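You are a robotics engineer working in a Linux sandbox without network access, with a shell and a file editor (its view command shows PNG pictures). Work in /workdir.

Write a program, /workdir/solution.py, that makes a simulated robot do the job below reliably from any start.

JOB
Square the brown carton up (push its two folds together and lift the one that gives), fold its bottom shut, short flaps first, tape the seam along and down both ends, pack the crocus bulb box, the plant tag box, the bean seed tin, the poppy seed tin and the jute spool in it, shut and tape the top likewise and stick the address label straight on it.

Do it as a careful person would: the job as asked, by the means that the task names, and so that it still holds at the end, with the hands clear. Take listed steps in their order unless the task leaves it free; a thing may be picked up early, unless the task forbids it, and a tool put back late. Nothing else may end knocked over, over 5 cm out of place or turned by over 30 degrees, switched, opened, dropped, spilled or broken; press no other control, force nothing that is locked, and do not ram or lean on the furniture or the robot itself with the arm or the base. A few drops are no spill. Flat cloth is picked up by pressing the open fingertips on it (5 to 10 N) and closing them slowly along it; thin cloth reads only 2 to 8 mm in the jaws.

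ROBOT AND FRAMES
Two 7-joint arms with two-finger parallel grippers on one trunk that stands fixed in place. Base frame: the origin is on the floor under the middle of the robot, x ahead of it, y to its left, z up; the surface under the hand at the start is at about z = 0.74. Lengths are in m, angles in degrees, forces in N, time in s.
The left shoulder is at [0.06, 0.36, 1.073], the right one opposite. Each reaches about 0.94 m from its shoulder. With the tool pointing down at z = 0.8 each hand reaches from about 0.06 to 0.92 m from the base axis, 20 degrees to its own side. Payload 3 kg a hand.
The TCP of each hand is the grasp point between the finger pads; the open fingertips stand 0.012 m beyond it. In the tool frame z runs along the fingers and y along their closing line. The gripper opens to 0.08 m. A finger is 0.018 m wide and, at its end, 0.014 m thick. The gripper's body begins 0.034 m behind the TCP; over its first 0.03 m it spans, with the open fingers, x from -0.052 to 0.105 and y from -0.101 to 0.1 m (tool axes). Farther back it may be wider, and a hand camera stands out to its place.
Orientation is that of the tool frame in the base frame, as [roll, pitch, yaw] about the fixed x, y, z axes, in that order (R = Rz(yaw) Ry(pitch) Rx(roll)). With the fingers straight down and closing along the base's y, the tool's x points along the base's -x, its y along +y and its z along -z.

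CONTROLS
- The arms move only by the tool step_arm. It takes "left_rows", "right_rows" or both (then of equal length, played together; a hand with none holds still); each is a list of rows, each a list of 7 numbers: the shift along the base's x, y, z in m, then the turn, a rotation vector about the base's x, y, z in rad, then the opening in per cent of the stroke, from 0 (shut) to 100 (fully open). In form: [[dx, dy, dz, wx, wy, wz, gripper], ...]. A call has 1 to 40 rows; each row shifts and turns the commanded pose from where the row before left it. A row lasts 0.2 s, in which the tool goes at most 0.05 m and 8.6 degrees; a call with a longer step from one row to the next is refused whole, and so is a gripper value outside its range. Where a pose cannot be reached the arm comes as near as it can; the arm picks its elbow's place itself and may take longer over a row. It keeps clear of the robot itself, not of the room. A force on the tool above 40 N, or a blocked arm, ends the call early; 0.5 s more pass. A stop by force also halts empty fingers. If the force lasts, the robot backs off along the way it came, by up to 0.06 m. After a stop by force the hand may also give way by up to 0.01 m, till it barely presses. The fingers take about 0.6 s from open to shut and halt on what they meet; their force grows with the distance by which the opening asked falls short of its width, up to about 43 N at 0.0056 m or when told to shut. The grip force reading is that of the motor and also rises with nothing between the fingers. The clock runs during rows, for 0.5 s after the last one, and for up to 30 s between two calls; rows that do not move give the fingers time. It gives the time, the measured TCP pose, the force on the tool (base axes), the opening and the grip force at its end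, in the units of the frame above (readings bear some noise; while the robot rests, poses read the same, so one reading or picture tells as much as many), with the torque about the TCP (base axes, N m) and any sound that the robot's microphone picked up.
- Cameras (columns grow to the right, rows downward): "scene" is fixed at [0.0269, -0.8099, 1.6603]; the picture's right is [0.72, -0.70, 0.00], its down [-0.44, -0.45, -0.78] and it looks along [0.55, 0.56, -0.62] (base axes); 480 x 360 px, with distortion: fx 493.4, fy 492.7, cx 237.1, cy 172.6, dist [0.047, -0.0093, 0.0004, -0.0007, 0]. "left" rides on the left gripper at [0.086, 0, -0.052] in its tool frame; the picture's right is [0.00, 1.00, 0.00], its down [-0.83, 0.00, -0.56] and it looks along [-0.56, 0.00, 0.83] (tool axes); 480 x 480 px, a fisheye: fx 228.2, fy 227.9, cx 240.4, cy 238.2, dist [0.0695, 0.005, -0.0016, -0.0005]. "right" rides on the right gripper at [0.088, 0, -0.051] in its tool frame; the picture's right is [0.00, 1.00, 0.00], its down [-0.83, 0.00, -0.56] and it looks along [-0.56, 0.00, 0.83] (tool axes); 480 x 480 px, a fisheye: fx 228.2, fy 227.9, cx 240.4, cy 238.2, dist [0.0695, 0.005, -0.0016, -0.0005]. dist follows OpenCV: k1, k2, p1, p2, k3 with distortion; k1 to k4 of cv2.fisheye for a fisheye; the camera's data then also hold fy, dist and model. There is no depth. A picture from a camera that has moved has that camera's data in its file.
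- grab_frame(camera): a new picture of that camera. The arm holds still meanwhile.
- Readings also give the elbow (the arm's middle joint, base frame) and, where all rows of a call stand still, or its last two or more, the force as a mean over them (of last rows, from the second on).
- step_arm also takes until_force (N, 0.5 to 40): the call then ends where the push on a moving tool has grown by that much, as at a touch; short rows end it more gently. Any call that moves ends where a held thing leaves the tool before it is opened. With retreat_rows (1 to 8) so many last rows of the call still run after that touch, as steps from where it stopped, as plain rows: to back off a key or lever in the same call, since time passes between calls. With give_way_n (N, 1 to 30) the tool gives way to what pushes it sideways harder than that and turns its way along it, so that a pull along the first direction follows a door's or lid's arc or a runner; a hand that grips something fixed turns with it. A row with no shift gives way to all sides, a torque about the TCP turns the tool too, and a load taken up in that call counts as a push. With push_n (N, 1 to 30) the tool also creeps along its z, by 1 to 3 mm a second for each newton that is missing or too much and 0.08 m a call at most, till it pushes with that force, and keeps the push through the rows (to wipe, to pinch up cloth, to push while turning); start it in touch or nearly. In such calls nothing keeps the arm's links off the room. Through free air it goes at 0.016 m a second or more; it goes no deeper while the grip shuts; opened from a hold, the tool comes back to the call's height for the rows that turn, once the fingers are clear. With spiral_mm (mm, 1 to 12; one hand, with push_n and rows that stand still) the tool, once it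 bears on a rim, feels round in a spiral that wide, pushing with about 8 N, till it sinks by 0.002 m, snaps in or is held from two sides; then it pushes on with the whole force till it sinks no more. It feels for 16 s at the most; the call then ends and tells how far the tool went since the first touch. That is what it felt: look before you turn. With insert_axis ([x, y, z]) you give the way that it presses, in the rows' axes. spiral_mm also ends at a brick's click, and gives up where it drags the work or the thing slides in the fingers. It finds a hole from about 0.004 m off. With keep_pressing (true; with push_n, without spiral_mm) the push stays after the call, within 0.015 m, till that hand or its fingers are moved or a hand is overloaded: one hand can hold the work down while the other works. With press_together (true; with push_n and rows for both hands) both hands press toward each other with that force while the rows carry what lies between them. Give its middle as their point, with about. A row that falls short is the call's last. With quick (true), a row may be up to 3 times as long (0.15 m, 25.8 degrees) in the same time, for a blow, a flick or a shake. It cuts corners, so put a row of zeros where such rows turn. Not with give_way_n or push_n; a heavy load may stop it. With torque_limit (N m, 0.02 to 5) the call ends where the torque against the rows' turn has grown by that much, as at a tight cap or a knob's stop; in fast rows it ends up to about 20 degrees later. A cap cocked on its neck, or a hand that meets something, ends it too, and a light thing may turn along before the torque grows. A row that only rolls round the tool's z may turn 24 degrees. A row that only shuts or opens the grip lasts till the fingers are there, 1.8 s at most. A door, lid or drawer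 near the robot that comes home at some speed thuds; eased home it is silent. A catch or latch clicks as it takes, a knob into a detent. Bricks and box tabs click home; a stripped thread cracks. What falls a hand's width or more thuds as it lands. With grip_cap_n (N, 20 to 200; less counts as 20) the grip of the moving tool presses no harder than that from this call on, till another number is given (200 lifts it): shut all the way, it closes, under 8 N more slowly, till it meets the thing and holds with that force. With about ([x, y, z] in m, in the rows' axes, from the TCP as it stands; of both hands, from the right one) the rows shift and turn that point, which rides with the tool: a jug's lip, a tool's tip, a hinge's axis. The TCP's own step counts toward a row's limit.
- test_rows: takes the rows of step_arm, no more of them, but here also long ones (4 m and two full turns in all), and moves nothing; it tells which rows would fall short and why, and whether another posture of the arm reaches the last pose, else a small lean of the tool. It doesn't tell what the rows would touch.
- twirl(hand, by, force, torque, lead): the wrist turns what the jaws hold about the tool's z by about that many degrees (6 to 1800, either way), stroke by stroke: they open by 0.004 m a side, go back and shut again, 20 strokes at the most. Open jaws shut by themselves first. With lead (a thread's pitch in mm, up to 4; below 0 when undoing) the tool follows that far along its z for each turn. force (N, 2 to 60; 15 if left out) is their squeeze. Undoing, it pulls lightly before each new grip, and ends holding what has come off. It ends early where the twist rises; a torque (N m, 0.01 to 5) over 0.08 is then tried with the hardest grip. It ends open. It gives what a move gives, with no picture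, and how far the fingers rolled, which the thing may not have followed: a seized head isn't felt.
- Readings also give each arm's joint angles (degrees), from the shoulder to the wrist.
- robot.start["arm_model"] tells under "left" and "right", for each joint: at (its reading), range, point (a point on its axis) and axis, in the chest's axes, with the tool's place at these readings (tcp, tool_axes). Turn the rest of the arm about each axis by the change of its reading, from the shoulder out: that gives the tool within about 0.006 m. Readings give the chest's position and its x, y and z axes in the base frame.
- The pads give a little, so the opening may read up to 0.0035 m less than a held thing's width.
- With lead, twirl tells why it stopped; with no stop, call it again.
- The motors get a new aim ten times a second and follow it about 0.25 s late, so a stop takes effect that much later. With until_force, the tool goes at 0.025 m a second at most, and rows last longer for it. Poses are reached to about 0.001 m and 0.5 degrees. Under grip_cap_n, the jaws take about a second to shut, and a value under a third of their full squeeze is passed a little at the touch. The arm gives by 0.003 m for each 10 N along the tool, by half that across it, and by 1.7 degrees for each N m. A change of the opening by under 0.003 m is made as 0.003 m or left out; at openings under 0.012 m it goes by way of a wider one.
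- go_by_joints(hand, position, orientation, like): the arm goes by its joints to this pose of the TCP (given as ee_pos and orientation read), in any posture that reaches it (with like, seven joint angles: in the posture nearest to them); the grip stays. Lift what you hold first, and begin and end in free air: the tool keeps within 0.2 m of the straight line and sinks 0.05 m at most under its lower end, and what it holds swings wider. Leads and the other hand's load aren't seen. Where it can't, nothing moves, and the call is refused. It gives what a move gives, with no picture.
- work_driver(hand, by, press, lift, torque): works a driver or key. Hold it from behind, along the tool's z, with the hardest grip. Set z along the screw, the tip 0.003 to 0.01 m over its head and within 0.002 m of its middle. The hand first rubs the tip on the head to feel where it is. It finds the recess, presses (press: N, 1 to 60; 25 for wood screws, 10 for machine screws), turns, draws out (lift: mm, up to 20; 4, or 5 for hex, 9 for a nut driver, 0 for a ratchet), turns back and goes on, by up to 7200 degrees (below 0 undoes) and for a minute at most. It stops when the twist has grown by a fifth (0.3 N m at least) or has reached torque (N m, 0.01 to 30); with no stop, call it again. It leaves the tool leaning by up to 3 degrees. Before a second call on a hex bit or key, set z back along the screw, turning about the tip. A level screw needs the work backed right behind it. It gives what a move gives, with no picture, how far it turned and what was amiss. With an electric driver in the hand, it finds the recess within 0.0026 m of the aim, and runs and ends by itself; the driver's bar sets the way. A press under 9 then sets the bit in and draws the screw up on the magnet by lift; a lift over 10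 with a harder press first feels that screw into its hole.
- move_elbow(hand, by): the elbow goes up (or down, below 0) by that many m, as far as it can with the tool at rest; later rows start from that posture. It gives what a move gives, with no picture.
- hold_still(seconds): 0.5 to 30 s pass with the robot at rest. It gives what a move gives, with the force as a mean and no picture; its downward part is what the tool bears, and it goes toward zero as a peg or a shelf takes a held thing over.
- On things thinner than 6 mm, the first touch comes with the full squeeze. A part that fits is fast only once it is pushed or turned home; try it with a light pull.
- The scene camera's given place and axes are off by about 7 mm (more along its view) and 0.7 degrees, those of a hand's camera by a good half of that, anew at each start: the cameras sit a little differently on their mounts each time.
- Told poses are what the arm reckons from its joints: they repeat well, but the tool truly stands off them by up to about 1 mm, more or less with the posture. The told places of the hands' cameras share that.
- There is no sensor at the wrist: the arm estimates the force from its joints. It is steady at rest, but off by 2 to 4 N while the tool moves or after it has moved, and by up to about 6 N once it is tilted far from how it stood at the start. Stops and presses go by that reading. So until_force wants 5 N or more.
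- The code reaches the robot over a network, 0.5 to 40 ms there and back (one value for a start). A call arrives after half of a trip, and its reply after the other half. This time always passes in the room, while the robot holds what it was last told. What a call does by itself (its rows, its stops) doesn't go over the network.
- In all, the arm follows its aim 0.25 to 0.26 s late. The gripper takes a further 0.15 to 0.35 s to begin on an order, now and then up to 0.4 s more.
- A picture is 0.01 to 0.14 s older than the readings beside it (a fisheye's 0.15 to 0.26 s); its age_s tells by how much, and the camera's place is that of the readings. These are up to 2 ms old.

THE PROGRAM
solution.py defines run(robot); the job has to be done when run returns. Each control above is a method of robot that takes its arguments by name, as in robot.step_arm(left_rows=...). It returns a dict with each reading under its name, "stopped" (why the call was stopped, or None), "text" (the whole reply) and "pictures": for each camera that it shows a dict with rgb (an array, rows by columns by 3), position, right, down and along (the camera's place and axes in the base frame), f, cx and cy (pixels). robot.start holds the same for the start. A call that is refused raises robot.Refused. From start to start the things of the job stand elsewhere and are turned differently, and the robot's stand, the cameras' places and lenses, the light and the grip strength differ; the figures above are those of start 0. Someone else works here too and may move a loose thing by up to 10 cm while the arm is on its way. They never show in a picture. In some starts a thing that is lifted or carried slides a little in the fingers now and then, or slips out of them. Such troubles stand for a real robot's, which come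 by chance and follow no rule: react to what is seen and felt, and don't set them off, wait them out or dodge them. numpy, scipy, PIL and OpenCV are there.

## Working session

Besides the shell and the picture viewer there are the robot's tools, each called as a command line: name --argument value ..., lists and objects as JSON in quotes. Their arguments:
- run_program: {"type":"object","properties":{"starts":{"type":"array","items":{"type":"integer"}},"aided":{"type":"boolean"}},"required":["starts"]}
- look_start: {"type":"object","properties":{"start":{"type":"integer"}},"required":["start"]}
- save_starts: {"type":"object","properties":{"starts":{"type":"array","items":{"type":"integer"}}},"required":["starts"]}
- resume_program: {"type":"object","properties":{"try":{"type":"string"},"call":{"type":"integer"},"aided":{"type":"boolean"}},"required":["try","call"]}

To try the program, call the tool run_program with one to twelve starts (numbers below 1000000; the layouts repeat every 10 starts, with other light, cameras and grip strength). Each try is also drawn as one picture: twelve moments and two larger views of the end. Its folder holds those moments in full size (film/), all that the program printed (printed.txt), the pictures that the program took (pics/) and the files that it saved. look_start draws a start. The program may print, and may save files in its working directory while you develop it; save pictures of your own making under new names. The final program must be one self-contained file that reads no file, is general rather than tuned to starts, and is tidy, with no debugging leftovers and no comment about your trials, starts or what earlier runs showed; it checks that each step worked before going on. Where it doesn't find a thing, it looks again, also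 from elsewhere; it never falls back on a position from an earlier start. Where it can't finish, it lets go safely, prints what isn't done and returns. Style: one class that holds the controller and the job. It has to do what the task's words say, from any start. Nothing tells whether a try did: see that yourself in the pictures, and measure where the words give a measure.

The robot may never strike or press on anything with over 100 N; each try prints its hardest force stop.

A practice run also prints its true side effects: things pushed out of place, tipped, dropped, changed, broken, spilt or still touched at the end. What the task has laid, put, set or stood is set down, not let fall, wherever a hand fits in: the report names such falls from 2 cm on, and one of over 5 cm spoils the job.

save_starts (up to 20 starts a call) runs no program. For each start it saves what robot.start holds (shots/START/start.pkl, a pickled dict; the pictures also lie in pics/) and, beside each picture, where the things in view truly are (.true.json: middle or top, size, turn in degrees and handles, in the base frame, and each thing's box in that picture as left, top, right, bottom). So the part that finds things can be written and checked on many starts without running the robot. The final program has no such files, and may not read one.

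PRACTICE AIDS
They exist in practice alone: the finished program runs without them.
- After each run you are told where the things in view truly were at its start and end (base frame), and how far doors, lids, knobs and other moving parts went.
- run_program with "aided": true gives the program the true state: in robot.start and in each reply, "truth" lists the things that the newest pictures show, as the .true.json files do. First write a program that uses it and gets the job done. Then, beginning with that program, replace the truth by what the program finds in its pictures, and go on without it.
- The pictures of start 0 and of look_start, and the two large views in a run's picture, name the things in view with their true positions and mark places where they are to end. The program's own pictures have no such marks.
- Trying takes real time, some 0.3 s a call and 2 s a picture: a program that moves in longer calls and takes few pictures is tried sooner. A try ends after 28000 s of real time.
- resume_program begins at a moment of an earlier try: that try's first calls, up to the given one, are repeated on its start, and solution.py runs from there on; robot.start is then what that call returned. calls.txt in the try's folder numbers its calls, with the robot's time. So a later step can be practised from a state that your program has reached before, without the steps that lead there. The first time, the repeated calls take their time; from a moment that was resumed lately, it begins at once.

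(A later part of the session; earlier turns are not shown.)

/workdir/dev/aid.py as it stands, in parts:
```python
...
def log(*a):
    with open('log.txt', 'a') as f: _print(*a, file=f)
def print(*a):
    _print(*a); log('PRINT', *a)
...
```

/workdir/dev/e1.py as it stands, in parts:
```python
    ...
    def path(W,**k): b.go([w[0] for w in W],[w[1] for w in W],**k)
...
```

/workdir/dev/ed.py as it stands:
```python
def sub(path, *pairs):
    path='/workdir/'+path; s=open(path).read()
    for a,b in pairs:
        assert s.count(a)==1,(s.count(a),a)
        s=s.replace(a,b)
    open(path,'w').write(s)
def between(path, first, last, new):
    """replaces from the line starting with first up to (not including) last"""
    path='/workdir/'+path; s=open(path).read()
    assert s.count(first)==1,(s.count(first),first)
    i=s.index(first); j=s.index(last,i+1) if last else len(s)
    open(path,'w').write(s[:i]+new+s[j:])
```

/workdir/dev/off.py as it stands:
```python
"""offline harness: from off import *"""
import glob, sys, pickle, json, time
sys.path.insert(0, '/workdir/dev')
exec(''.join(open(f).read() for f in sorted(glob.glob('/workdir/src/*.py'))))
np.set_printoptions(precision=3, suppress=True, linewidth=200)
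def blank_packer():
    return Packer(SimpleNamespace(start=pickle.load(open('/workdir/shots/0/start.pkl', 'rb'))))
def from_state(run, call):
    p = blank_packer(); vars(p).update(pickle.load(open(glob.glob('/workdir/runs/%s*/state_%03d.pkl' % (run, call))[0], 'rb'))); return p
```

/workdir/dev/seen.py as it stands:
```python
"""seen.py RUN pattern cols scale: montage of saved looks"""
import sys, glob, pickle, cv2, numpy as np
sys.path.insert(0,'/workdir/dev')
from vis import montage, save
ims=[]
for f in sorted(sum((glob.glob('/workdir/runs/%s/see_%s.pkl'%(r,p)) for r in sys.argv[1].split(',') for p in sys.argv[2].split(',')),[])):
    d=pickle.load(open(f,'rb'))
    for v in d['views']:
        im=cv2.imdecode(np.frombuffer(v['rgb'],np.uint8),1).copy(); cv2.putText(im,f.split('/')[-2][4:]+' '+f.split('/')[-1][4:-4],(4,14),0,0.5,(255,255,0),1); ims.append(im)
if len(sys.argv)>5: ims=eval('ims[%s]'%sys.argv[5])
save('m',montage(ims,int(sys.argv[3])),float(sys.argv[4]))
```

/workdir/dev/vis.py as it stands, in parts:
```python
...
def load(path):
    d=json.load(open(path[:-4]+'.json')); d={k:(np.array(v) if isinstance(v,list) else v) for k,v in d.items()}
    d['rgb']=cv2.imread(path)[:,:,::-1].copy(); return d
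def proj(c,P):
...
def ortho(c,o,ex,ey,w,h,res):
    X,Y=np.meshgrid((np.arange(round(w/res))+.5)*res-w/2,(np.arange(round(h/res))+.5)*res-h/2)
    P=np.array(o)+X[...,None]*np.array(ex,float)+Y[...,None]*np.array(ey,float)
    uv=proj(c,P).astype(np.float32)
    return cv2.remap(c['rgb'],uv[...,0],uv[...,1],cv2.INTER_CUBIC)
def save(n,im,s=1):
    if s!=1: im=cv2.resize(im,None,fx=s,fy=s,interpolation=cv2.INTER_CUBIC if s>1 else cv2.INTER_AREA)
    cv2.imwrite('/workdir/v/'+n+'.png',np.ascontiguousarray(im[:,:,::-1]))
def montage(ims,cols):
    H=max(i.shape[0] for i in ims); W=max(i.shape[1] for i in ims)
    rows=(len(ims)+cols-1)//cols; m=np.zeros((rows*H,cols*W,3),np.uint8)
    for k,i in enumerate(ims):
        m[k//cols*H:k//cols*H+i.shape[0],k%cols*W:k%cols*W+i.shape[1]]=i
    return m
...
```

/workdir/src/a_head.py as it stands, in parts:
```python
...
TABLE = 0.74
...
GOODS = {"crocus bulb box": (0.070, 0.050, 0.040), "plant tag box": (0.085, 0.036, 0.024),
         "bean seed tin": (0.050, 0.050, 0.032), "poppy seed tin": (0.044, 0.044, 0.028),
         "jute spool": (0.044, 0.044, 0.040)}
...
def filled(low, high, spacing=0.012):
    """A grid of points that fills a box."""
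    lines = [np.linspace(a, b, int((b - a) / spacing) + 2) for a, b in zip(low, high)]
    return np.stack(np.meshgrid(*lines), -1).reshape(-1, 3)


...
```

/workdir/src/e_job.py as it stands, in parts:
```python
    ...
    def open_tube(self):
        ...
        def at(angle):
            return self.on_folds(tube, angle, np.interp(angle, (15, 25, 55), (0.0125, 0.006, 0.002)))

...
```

run_program --starts '[19,14,15]' --aided true

```text
start 19: the program ran to its end; ended at 41 s after 38 calls; force stops 0; side effects: seed carton right is still touched; seed carton left is still touched; picture: runs/075_start19/film.png
truly, at the start (base frame, m): brown carton middle [0.728, 0.07, 0.742], turned -106.0 degrees; crocus bulb box middle [0.93, 0.217, 0.76], turned 172.0 degrees; brown carton inside top [0.685, 0.082, 0.818], turned -106.0 degrees; plant tag box middle [0.613, 0.383, 0.752], turned 63.0 degrees; bean seed tin middle [0.562, 0.209, 0.756], turned 5.0 degrees; poppy seed tin middle [0.842, 0.354, 0.754], turned -168.0 degrees; jute spool middle [0.721, 0.302, 0.76], turned -94.0 degrees; address label middle [0.903, -0.228, 0.815], turned -92.0 degrees; brown carton right bottom flap middle [0.597, -0.085, 0.744], turned to -0.0 degrees (shut 90.0, open 0.0); brown carton back bottom flap middle [0.603, -0.05, 0.751], turned to 0.0 degrees (shut 90.0, open 0.0); brown carton back wall middle [0.688, -0.074, 0.751], turned to 178.0 degrees (shut 90.0, open 0.0); brown carton left bottom flap middle [0.656, 0.127, 0.748], turned to 0.0 degrees (shut 90.0, open 0.0); brown carton front bottom flap middle [0.643, 0.094, 0.742], turned to 0.0 degrees (shut 90.0, open 0.0); brown carton back top flap middle [0.774, -0.098, 0.751], turned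 to 0.0 degrees (shut 90.0, open 0.0); brown carton left wall middle [0.738, 0.104, 0.748], turned to 2.0 degrees (shut 90.0, open 0.0)
truly, at the end (base frame, m): crocus bulb box middle [0.93, 0.217, 0.76], turned 172.0 degrees; brown carton inside top [0.598, -0.082, 0.818], turned -85.0 degrees; plant tag box middle [0.613, 0.383, 0.752], turned 63.0 degrees; bean seed tin middle [0.562, 0.209, 0.756], turned 5.0 degrees; poppy seed tin middle [0.842, 0.354, 0.754], turned -168.0 degrees; jute spool middle [0.721, 0.302, 0.76], turned -94.0 degrees; address label middle [0.903, -0.228, 0.815], turned -92.0 degrees; brown carton left wall middle [0.639, -0.036, 0.777], turned to 24.9 degrees (shut 90.0, open 0.0); brown carton right wall middle [0.657, -0.257, 0.774], turned to 24.9 degrees (shut 90.0, open 0.0); brown carton left bottom flap middle [0.554, -0.043, 0.777], turned to 0.4 degrees (shut 90.0, open 0.0); brown carton left top flap middle [0.724, -0.029, 0.777], turned to 0.0 degrees (shut 90.0, open 0.0); brown carton right bottom flap middle [0.572, -0.264, 0.773], turned to -0.1 degrees (shut 90.0, open 0.0); brown carton back wall middle [0.654, -0.214, 0.809], turned to 155.1 degrees (shut 90.0, open 0.0); brown carton right top flap middle [0.742, -0.25, 0.774], turned to -0.0 degrees (shut 90.0, open 0.0); brown carton back bottom flap middle [0.565, -0.221, 0.808], turned to 0.5 degrees (shut 90.0, open 0.0); brown carton front bottom flap middle [0.554, -0.086, 0.742], turned to 0.0 degrees (shut 90.0, open 0.0)
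truly, parts that move: brown carton right bottom flap turns from 90 (shut) to 0 (open) degrees: -0 at the start, -0.1 to -0 on the way, -0.1 at the end; brown carton back bottom flap turns from 90 (shut) to 0 (open) degrees: 0 at the start, 0 to 0.5 on the way, 0.5 at the end; brown carton back wall turns from 90 (shut) to 0 (open) degrees: 178 at the start, 155.1 to 178 on the way, 155.1 at the end; brown carton left bottom flap turns from 90 (shut) to 0 (open) degrees: 0 at the start, 0 to 0.4 on the way, 0.4 at the end; brown carton front bottom flap turns from 90 (shut) to 0 (open) degrees: 0 at the start, 0 to 0 on the way, 0 at the end; brown carton back top flap turns from 90 (shut) to 0 (open) degrees: 0 at the start, 0 to 0 on the way, 0 at the end; brown carton left wall turns from 90 (shut) to 0 (open) degrees: 2 at the start, 2 to 24.9 on the way, 24.9 at the end; brown carton left top flap turns from 90 (shut) to 0 (open) degrees: 0 at the start, 0 to 0 on the way, 0 at the end

start 14: the program ran to its end; ended at 39 s after 36 calls; force stops 0; side effects: seed carton right is still touched; seed carton left is still touched; picture: runs/075_start14/film.png
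truly, at the start (base frame, m): brown carton middle [0.744, -0.136, 0.742], turned -94.0 degrees; crocus bulb box middle [0.707, 0.041, 0.76], turned 19.0 degrees; brown carton inside top [0.699, -0.133, 0.818], turned -94.0 degrees; plant tag box middle [0.678, 0.152, 0.752], turned -76.0 degrees; bean seed tin middle [0.766, 0.197, 0.756], turned -2.0 degrees; poppy seed tin middle [0.799, 0.102, 0.754], turned 127.0 degrees; jute spool middle [0.936, -0.211, 0.76], turned -64.0 degrees; address label middle [0.919, -0.361, 0.815], turned -93.0 degrees; brown carton back bottom flap middle [0.645, -0.28, 0.751], turned to 0.0 degrees (shut 90.0, open 0.0); brown carton back wall middle [0.734, -0.286, 0.751], turned to 178.0 degrees (shut 90.0, open 0.0); brown carton front bottom flap middle [0.655, -0.13, 0.742], turned to 0.0 degrees (shut 90.0, open 0.0); brown carton left bottom flap middle [0.661, -0.095, 0.748], turned to 0.0 degrees (shut 90.0, open 0.0); brown carton back top flap middle [0.822, -0.292, 0.751], turned to 0.0 degrees (shut 90.0, open 0.0); brown carton left wall middle [0.746, -0.101, 0.748], turned to 2.0 degrees (shut 90.0, open 0.0); green tape gun middle [0.748, -0.545, 0.769], turned 13.0 degrees; brown carton front top flap middle [0.832, -0.142, 0.742], turned to 0.0 degrees (shut 90.0, open 0.0)
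truly, at the end (base frame, m): brown carton middle [0.644, -0.168, 0.742], turned -85.0 degrees; crocus bulb box middle [0.707, 0.041, 0.76], turned 19.0 degrees; brown carton inside top [0.599, -0.172, 0.818], turned -85.0 degrees; plant tag box middle [0.678, 0.152, 0.752], turned -76.0 degrees; bean seed tin middle [0.766, 0.197, 0.756], turned -2.0 degrees; poppy seed tin middle [0.799, 0.102, 0.754], turned 127.0 degrees; jute spool middle [0.936, -0.211, 0.76], turned -64.0 degrees; address label middle [0.919, -0.361, 0.815], turned -93.0 degrees; brown carton left wall middle [0.64, -0.125, 0.778], turned to 25.6 degrees (shut 90.0, open 0.0); brown carton right wall middle [0.658, -0.346, 0.774], turned to 25.6 degrees (shut 90.0, open 0.0); brown carton left top flap middle [0.725, -0.119, 0.778], turned to -0.0 degrees (shut 90.0, open 0.0); brown carton left bottom flap middle [0.556, -0.132, 0.778], turned to 0.0 degrees (shut 90.0, open 0.0); brown carton right bottom flap middle [0.573, -0.353, 0.774], turned to 0.0 degrees (shut 90.0, open 0.0); brown carton back wall middle [0.655, -0.303, 0.81], turned to 154.4 degrees (shut 90.0, open 0.0); brown carton right top flap middle [0.743, -0.339, 0.774], turned to 0.0 degrees (shut 90.0, open 0.0); brown carton back bottom flap middle [0.566, -0.31, 0.81], turned to -0.0 degrees (shut 90.0, open 0.0)
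truly, parts that move: brown carton back bottom flap turns from 90 (shut) to 0 (open) degrees: 0 at the start, 0 to 0 on the way, -0 at the end; brown carton back wall turns from 90 (shut) to 0 (open) degrees: 178 at the start, 154.4 to 178 on the way, 154.4 at the end; brown carton front bottom flap turns from 90 (shut) to 0 (open) degrees: 0 at the start, 0 to 0.1 on the way, 0.1 at the end; brown carton left bottom flap turns from 90 (shut) to 0 (open) degrees: 0 at the start, 0 to 0 on the way, 0 at the end; brown carton back top flap turns from 90 (shut) to 0 (open) degrees: 0 at the start, 0 to 0 on the way, -0 at the end; brown carton left wall turns from 90 (shut) to 0 (open) degrees: 2 at the start, 2 to 25.6 on the way, 25.6 at the end; brown carton front top flap turns from 90 (shut) to 0 (open) degrees: 0 at the start, 0 to 0 on the way, 0 at the end; brown carton left top flap turns from 90 (shut) to 0 (open) degrees: 0 at the start, 0 to 0 on the way, -0 at the end

start 15: the program ran to its end; ended at 45 s after 36 calls; force stops 0; side effects: seed carton right is still touched; seed carton left is still touched; picture: runs/075_start15/film.png
truly, at the start (base frame, m): brown carton middle [0.635, -0.119, 0.742], turned -66.0 degrees; crocus bulb box middle [0.643, 0.08, 0.76], turned -179.0 degrees; brown carton inside top [0.594, -0.138, 0.818], turned -66.0 degrees; plant tag box middle [0.828, -0.049, 0.752], turned -72.0 degrees; bean seed tin middle [0.626, 0.33, 0.756], turned -91.0 degrees; poppy seed tin middle [0.715, 0.177, 0.754], turned 58.0 degrees; jute spool middle [0.775, 0.098, 0.76], turned -141.0 degrees; address label middle [0.947, -0.299, 0.815], turned -102.0 degrees; brown carton back bottom flap middle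 [0.615, -0.292, 0.751], turned to 0.0 degrees (shut 90.0, open 0.0); brown carton front bottom flap middle [0.554, -0.155, 0.742], turned to 0.0 degrees (shut 90.0, open 0.0); brown carton left bottom flap middle [0.543, -0.122, 0.748], turned to 0.0 degrees (shut 90.0, open 0.0); brown carton back wall middle [0.696, -0.257, 0.751], turned to 178.0 degrees (shut 90.0, open 0.0); brown carton left wall middle [0.621, -0.087, 0.748], turned to 2.0 degrees (shut 90.0, open 0.0); brown carton left top flap middle [0.699, -0.053, 0.748], turned to 0.0 degrees (shut 90.0, open 0.0); brown carton back top flap middle [0.777, -0.221, 0.751], turned to 0.0 degrees (shut 90.0, open 0.0); brown carton front top flap middle [0.716, -0.083, 0.742], turned to 0.0 degrees (shut 90.0, open 0.0)
truly, at the end (base frame, m): brown carton middle [0.645, -0.167, 0.742], turned -85.0 degrees; crocus bulb box middle [0.643, 0.08, 0.76], turned -179.0 degrees; brown carton inside top [0.601, -0.171, 0.818], turned -85.0 degrees; plant tag box middle [0.828, -0.049, 0.752], turned -72.0 degrees; bean seed tin middle [0.626, 0.33, 0.756], turned -91.0 degrees; poppy seed tin middle [0.715, 0.177, 0.754], turned 58.0 degrees; jute spool middle [0.775, 0.098, 0.76], turned -141.0 degrees; address label middle [0.947, -0.299, 0.815], turned -102.0 degrees; brown carton left wall middle [0.642, -0.125, 0.777], turned to 24.9 degrees (shut 90.0, open 0.0); brown carton right wall middle [0.66, -0.346, 0.774], turned to 24.9 degrees (shut 90.0, open 0.0); brown carton left bottom flap middle [0.557, -0.131, 0.777], turned to 0.3 degrees (shut 90.0, open 0.0); brown carton left top flap middle [0.727, -0.118, 0.777], turned to 0.0 degrees (shut 90.0, open 0.0); brown carton right bottom flap middle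 [0.575, -0.352, 0.773], turned to -0.1 degrees (shut 90.0, open 0.0); brown carton back wall middle [0.656, -0.303, 0.809], turned to 155.1 degrees (shut 90.0, open 0.0); brown carton right top flap middle [0.744, -0.339, 0.773], turned to -0.0 degrees (shut 90.0, open 0.0); brown carton back bottom flap middle [0.568, -0.31, 0.808], turned to 0.5 degrees (shut 90.0, open 0.0)
truly, parts that move: brown carton back bottom flap turns from 90 (shut) to 0 (open) degrees: 0 at the start, 0 to 0.5 on the way, 0.5 at the end; brown carton front bottom flap turns from 90 (shut) to 0 (open) degrees: 0 at the start, 0 to 0 on the way, 0 at the end; brown carton left bottom flap turns from 90 (shut) to 0 (open) degrees: 0 at the start, 0 to 0.4 on the way, 0.3 at the end; brown carton back wall turns from 90 (shut) to 0 (open) degrees: 178 at the start, 155.1 to 178 on the way, 155.1 at the end; brown carton left wall turns from 90 (shut) to 0 (open) degrees: 2 at the start, 2 to 24.9 on the way, 24.9 at the end; brown carton left top flap turns from 90 (shut) to 0 (open) degrees: 0 at the start, 0 to 0 on the way, 0 at the end; brown carton back top flap turns from 90 (shut) to 0 (open) degrees: 0 at the start, 0 to 0 on the way, 0 at the end; brown carton front top flap turns from 90 (shut) to 0 (open) degrees: 0 at the start, 0 to 0 on the way, 0 at the end
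```

```bash
cd /workdir; for r in runs/075*; do echo $r; grep -E '^X|EXC|Error' $r/log.txt; done
```

```text
runs/075_start14
X pressed F 25 24 [2.0, 178.0] 0
X 15 F 29 24 [12.6, 167.5] 0
X w2 F 28 24 [12.6, 167.5] 0
X 0.0135 F 31 26 [12.6, 167.4] 0
X 0.0145 F 32 28 [12.9, 167.1] 0
X 0.0155 F 32 29 [15.1, 165.0] 0
X 0.0165 F 35 31 [15.1, 164.9] 0
X 0.0175 F 37 32 [15.3, 164.8] 0
X w3 F 36 34 [15.2, 164.8] 0
X 25 F 26 21 [25.6, 154.4] 0
runs/075_start15
X pressed F 27 27 [2.4, 177.6] 0
X 15 F 31 24 [13.2, 166.8] 0
X w2 F 31 24 [13.3, 166.7] 0
X 0.0135 F 32 26 [13.4, 166.6] 0
X 0.0145 F 33 27 [14.1, 166.0] 0
X 0.0155 F 36 30 [14.5, 165.5] 0
X 0.0165 F 37 31 [14.6, 165.4] 0
X w3 F 37 31 [14.7, 165.3] 0
X 25 F 30 21 [24.9, 155.1] 0
runs/075_start19
X pressed F 21 20 [2.0, 178.0] None
X 15 F 25 21 [12.7, 167.4] None
X w2 F 25 21 [12.7, 167.3] None
X 0.0135 F 27 24 [12.8, 167.2] None
X 0.0145 F 29 26 [13.2, 166.9] None
X 0.0155 F 31 28 [13.2, 166.8] None
X 0.0165 F 31 28 [14.3, 165.7] None
X 0.0175 F 33 31 [14.6, 165.5] None
X 0.0185 F 35 33 [14.6, 165.4] None
X w3 F 34 33 [14.7, 165.4] None
X 25 F 25 18 [24.9, 155.1] None
```

```bash
cd /workdir; python3 - <<'E'
import sys; sys.path.insert(0,'/workdir/dev')
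from ed import *
sub('src/e_job.py',('np.interp(angle, (15, 25, 55), (0.0125, 0.006, 0.002))','np.interp(angle, (8, 25, 55), (0.0148, 0.006, 0.002))'))
E
python3 dev/seen.py 073_start12,073_start17,073_start18 '*_all' 4 0.8
```

```text
(no output)
```

View /workdir/v/m.png

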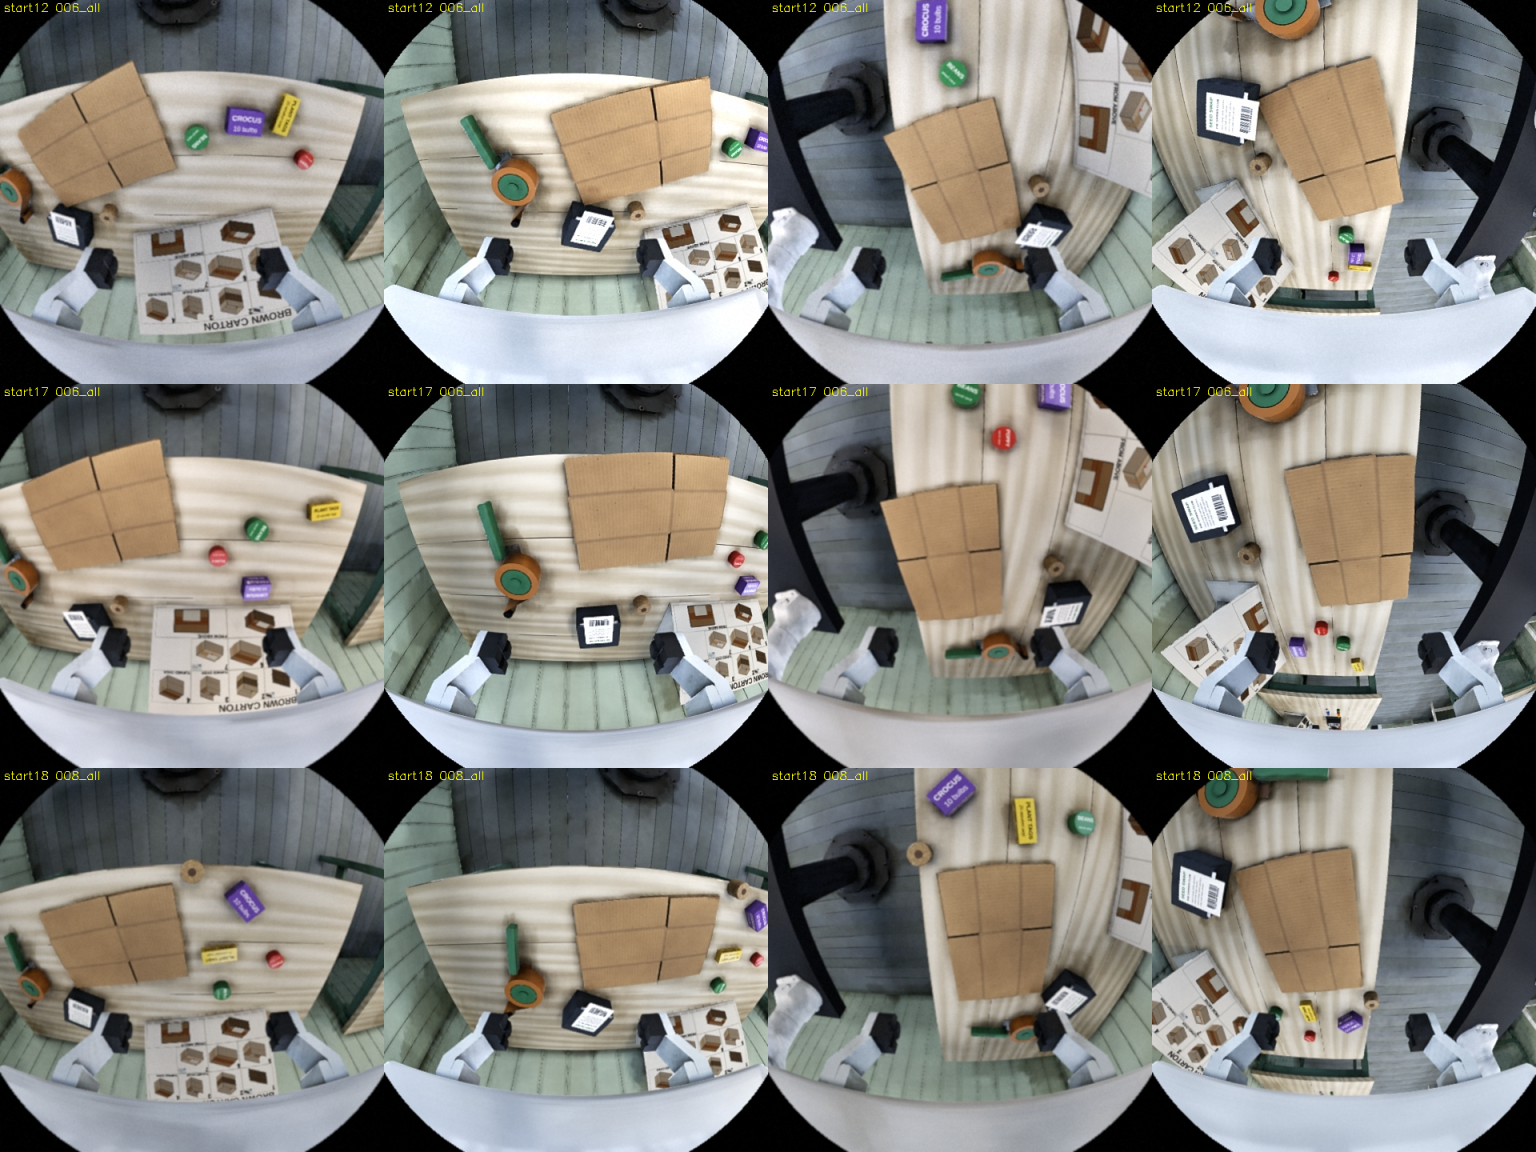

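```bash
cd /workdir; ls runs/073_start18/see_*carton* | sed 's/.*see_//; s/_carton.pkl//' | tr '\n' ' '; python3 - <<'E'
import sys; sys.path.insert(0,'/workdir/dev')
import glob,pickle,cv2,numpy as np
from vis import *
fs=sorted(glob.glob('/workdir/runs/073_start18/see_*_carton.pkl')); ims=[]
for i in (1,2,3,4,5,6,7,8,9,10,len(fs)-9,len(fs)-7,len(fs)-6,len(fs)-4,len(fs)-1):
    d=pickle.load(open(fs[i],'rb'))
    for v in d['views']:
        im=cv2.imdecode(np.frombuffer(v['rgb'],np.uint8),1)[:400].copy(); cv2.putText(im,fs[i][-14:-11],(4,24),0,1,(255,255,0),2); ims.append(im)
save('m',montage(ims,6),0.55)
E
```

```text
016 026 036 059 069 083 092 143 155 167 174 190 206 222 238 254 264 280 290 300 314 323 373 390 415 431 
```

View /workdir/v/m.png

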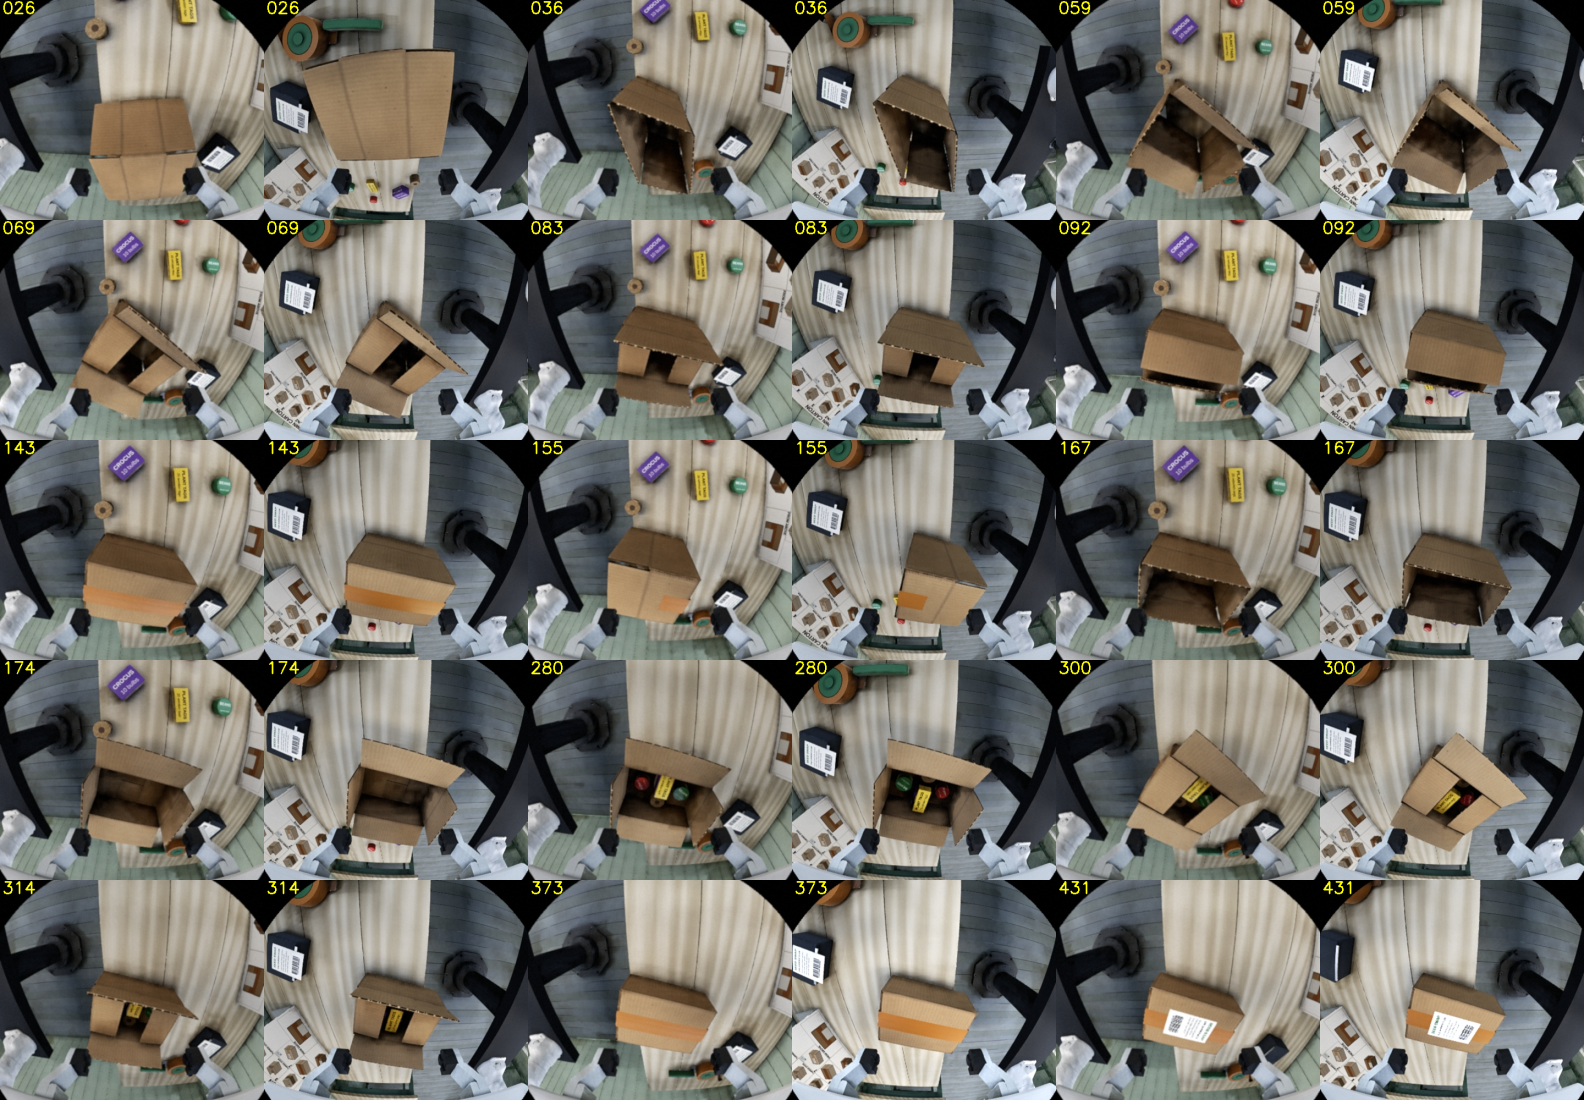

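```bash
cd /workdir; cat > dev/data.py <<'E'
from off import *
import vis
def looks(runs='07[03]_start*', kind='*'):
    for f in sorted(glob.glob('/workdir/runs/%s/see_*_%s.pkl' % (runs, kind))):
        d = pickle.load(open(f, 'rb')); d['file'] = f; d['run'] = f.split('/')[-2]; d['call'] = int(f.split('/')[-1][4:7])
        for v in d['views']: v['rgb'] = cv2.imdecode(np.frombuffer(v['rgb'], np.uint8), 1)
        yield d
E
cd dev; python3 - <<'E'
from data import *
d=next(looks('073_start12','all')); print({k:(v if k!='rgb' else 0) for k,v in d['views'][0].items()})
for run in ('073_start12','073_start15','073_start18','073_start10','073_start16'):
    out=[[],[]]
    for d in looks(run,'carton'):
        for i,v in enumerate(d['views']):
            v={k:(np.array(x) if isinstance(x,list) else x) for k,x in v.items()}
            P=filled((0.58,-0.6,TABLE),(0.86,0.4,TABLE),0.01); uv=vis.proj(v,P).round().astype(int); ok=(np.hypot(*(uv-240).T)<230)&(uv[:,1]<290)
            c=v['rgb'][uv[ok,1],uv[ok,0]].astype(float)+1; c=c[c[:,2]>np.percentile(c[:,2],60)]; m=np.median(c,0)
            out[i].append('%d/%.2f/%.2f'%(m[1],m[0]/m[1],m[2]/m[1]))
    print(run); [print('  ',' '.join(o[:22:2])) for o in out]
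E
```

```text
{'position': array([0.533, 0.059, 1.132]), 'right': array([0.002, 1.   , 0.   ]), 'down': array([ 0.827, -0.002,  0.562]), 'along': array([ 0.562, -0.001, -0.827]), 'f': 228.2, 'cx': 240.4, 'cy': 238.2, 'fy': 227.9, 'dist': array([ 0.07 ,  0.005, -0.002, -0.001]), 'model': 'fisheye', 'age_s': 0.191, 'rgb': 0}
073_start12
   194/1.03/0.95 189/1.05/0.93 171/1.06/0.92 163/1.06/0.93 189/1.04/0.94 168/1.06/0.92
   186/1.09/0.92 198/1.06/0.92 196/1.05/0.95 207/1.04/0.94 216/1.03/0.94 196/1.06/0.94
073_start15
   162/1.02/0.96 146/1.04/0.95 164/1.04/0.92 160/1.05/0.92 165/1.03/0.95
   182/1.04/0.92 177/1.05/0.92 175/1.03/0.94 177/1.05/0.93 179/1.04/0.94
073_start18
   177/1.04/0.92 162/1.06/0.91 162/1.06/0.91 167/1.07/0.90 172/1.05/0.91 148/1.07/0.91 163/1.06/0.90 163/1.06/0.90 176/1.06/0.90 173/1.05/0.91 168/1.05/0.91
   162/1.04/0.92 170/1.04/0.93 179/1.02/0.95 178/1.03/0.94 175/1.02/0.95 172/1.01/0.95 175/1.02/0.95 169/1.01/0.95 161/1.01/0.95 170/1.02/0.95 179/1.02/0.95
073_start10
   178/1.02/0.94 176/1.05/0.91 177/1.05/0.91 173/1.05/0.91 175/1.03/0.93 168/1.05/0.90 180/1.05/0.91 179/1.04/0.92 185/1.05/0.91 188/1.04/0.92
   205/1.02/0.94 172/1.05/0.93 186/1.02/0.95 183/1.03/0.95 194/1.03/0.95 175/1.02/0.95 189/1.02/0.96 192/1.02/0.96 170/1.02/0.96 145/1.11/0.84
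073_start16
   182/1.11/0.91 151/1.15/0.87 157/1.13/0.87 182/1.13/0.87 167/1.13/0.87 159/1.13/0.87 175/1.12/0.88 167/1.11/0.88 173/1.12/0.90 180/1.12/0.89
   136/1.15/0.80 166/0.99/0.96 188/1.00/0.95 173/1.00/0.96 164/0.99/0.96 169/0.99/0.96 166/0.99/0.96 167/0.99/0.96 154/1.00/0.97 151/1.03/0.95
```

```bash
cd /workdir/dev; python3 - <<'E'
from data import *
ims=[]
for run,calls in (('073_start16',(0,2,9)),('073_start15',(0,3,6)),('073_start10',(1,4,7))):
    a=next(looks(run,'all')); W=[]
    for v in a['views'][:2]:
        P=filled((0.58,-0.6,TABLE),(0.86,0.4,TABLE),0.01); uv=vis.proj(v,P).round().astype(int); ok=(np.hypot(*(uv-240).T)<230)&(uv[:,1]<290)
        c=v['rgb'][uv[ok,1],uv[ok,0]].astype(float)+1; c=c[c[:,2]>np.percentile(c[:,2],60)]; m=np.median(c,0); W.append(m/m[1])
    L=list(looks(run,'carton'))
    for k in calls:
      for i in (0,1):
        v=(a if k==0 else L[k])['views'][i]; im=cv2.GaussianBlur(v['rgb'].astype(np.float32),(0,0),0.8)/W[i]
        u=np.log((im[...,0]+6)/(im[...,2]+6))
        lut=np.array([[0,0,90],[60,60,60],[0,130,0],[0,200,200],[255,255,0],[255,140,0],[255,0,0],[255,0,255],[255,255,255]],np.uint8)
        ims.append(lut[np.digitize(u,[-0.1,0.1,0.2,0.3,0.4,0.55,0.75,1.0])][:400])
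vis.save('m',vis.montage(ims,6),0.55)
E
```

```text
(no output)
```

View /workdir/v/m.png

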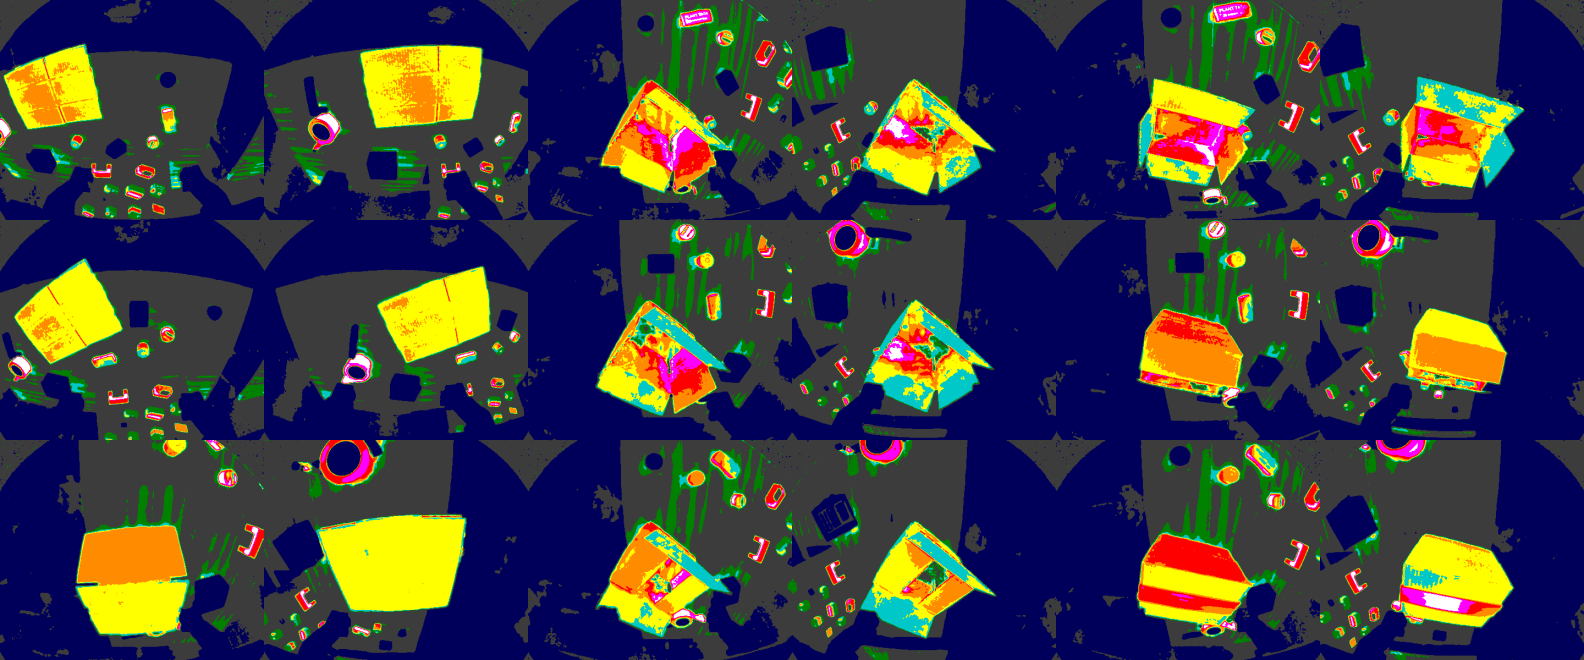

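```bash
cd /workdir/dev; python3 - <<'E'
from data import *
S={}
ims=[]
for run in sorted(glob.glob('/workdir/runs/073_start*')):
    run=run.split('/')[-1]; a=next(looks(run,'all')); W=[]
    for v in a['views'][:2]:
        P=filled((0.58,-0.6,TABLE),(0.86,0.4,TABLE),0.01); uv=vis.proj(v,P).round().astype(int); ok=(np.hypot(*(uv-240).T)<230)&(uv[:,1]<290)
        c=v['rgb'][uv[ok,1],uv[ok,0]].astype(float)+1; c=c[c[:,2]>np.percentile(c[:,2],60)]; m=np.median(c,0); W.append(m/m[1])
    row=[]
    for n in (*GOODS,'green tape gun','address label'):
        e=a['T'][n]; p=np.array(e['centre']); i=0 if p[1]>-0.12 else 1; v=a['views'][i]
        im=np.clip(v['rgb']/W[i],0,255).astype(np.uint8)
        o=vis.ortho({**v,'rgb':im},p,(0,-1,0),(-1,0,0),*( (0.13,0.13,0.13/110) if n in GOODS else (0.36,0.36,0.36/110) if 'gun' in n else (0.22,0.22,0.002)))
        row.append(o)
        if n in GOODS: S.setdefault(n,[]).append(o[48:62,48:62].reshape(-1,3))
    ims+=row
vis.save('m',vis.montage(ims,14),1)
for n,c in S.items():
    c=np.vstack(c).astype(float)+6; a=np.log(c[:,0]/c[:,1]); b=np.log(c[:,1]/c[:,2])
    print(n,'r/g',np.percentile(a,[5,25,50,75,95]),'g/b',np.percentile(b,[5,25,50,75,95]))
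E
```

```text
crocus bulb box r/g [0.036 0.066 0.116 0.246 0.355] g/b [-0.944 -0.735 -0.478 -0.361 -0.27 ]
plant tag box r/g [0.021 0.032 0.05  0.074 0.121] g/b [0.271 0.316 0.374 0.87  1.222]
bean seed tin r/g [-0.922 -0.847 -0.594 -0.46  -0.265] g/b [0.055 0.161 0.276 0.441 0.489]
poppy seed tin r/g [0.234 0.464 0.613 0.777 1.003] g/b [-0.119 -0.094 -0.078 -0.01   0.092]
jute spool r/g [0.093 0.116 0.137 0.184 0.223] g/b [0.127 0.169 0.202 0.257 0.37 ]
```

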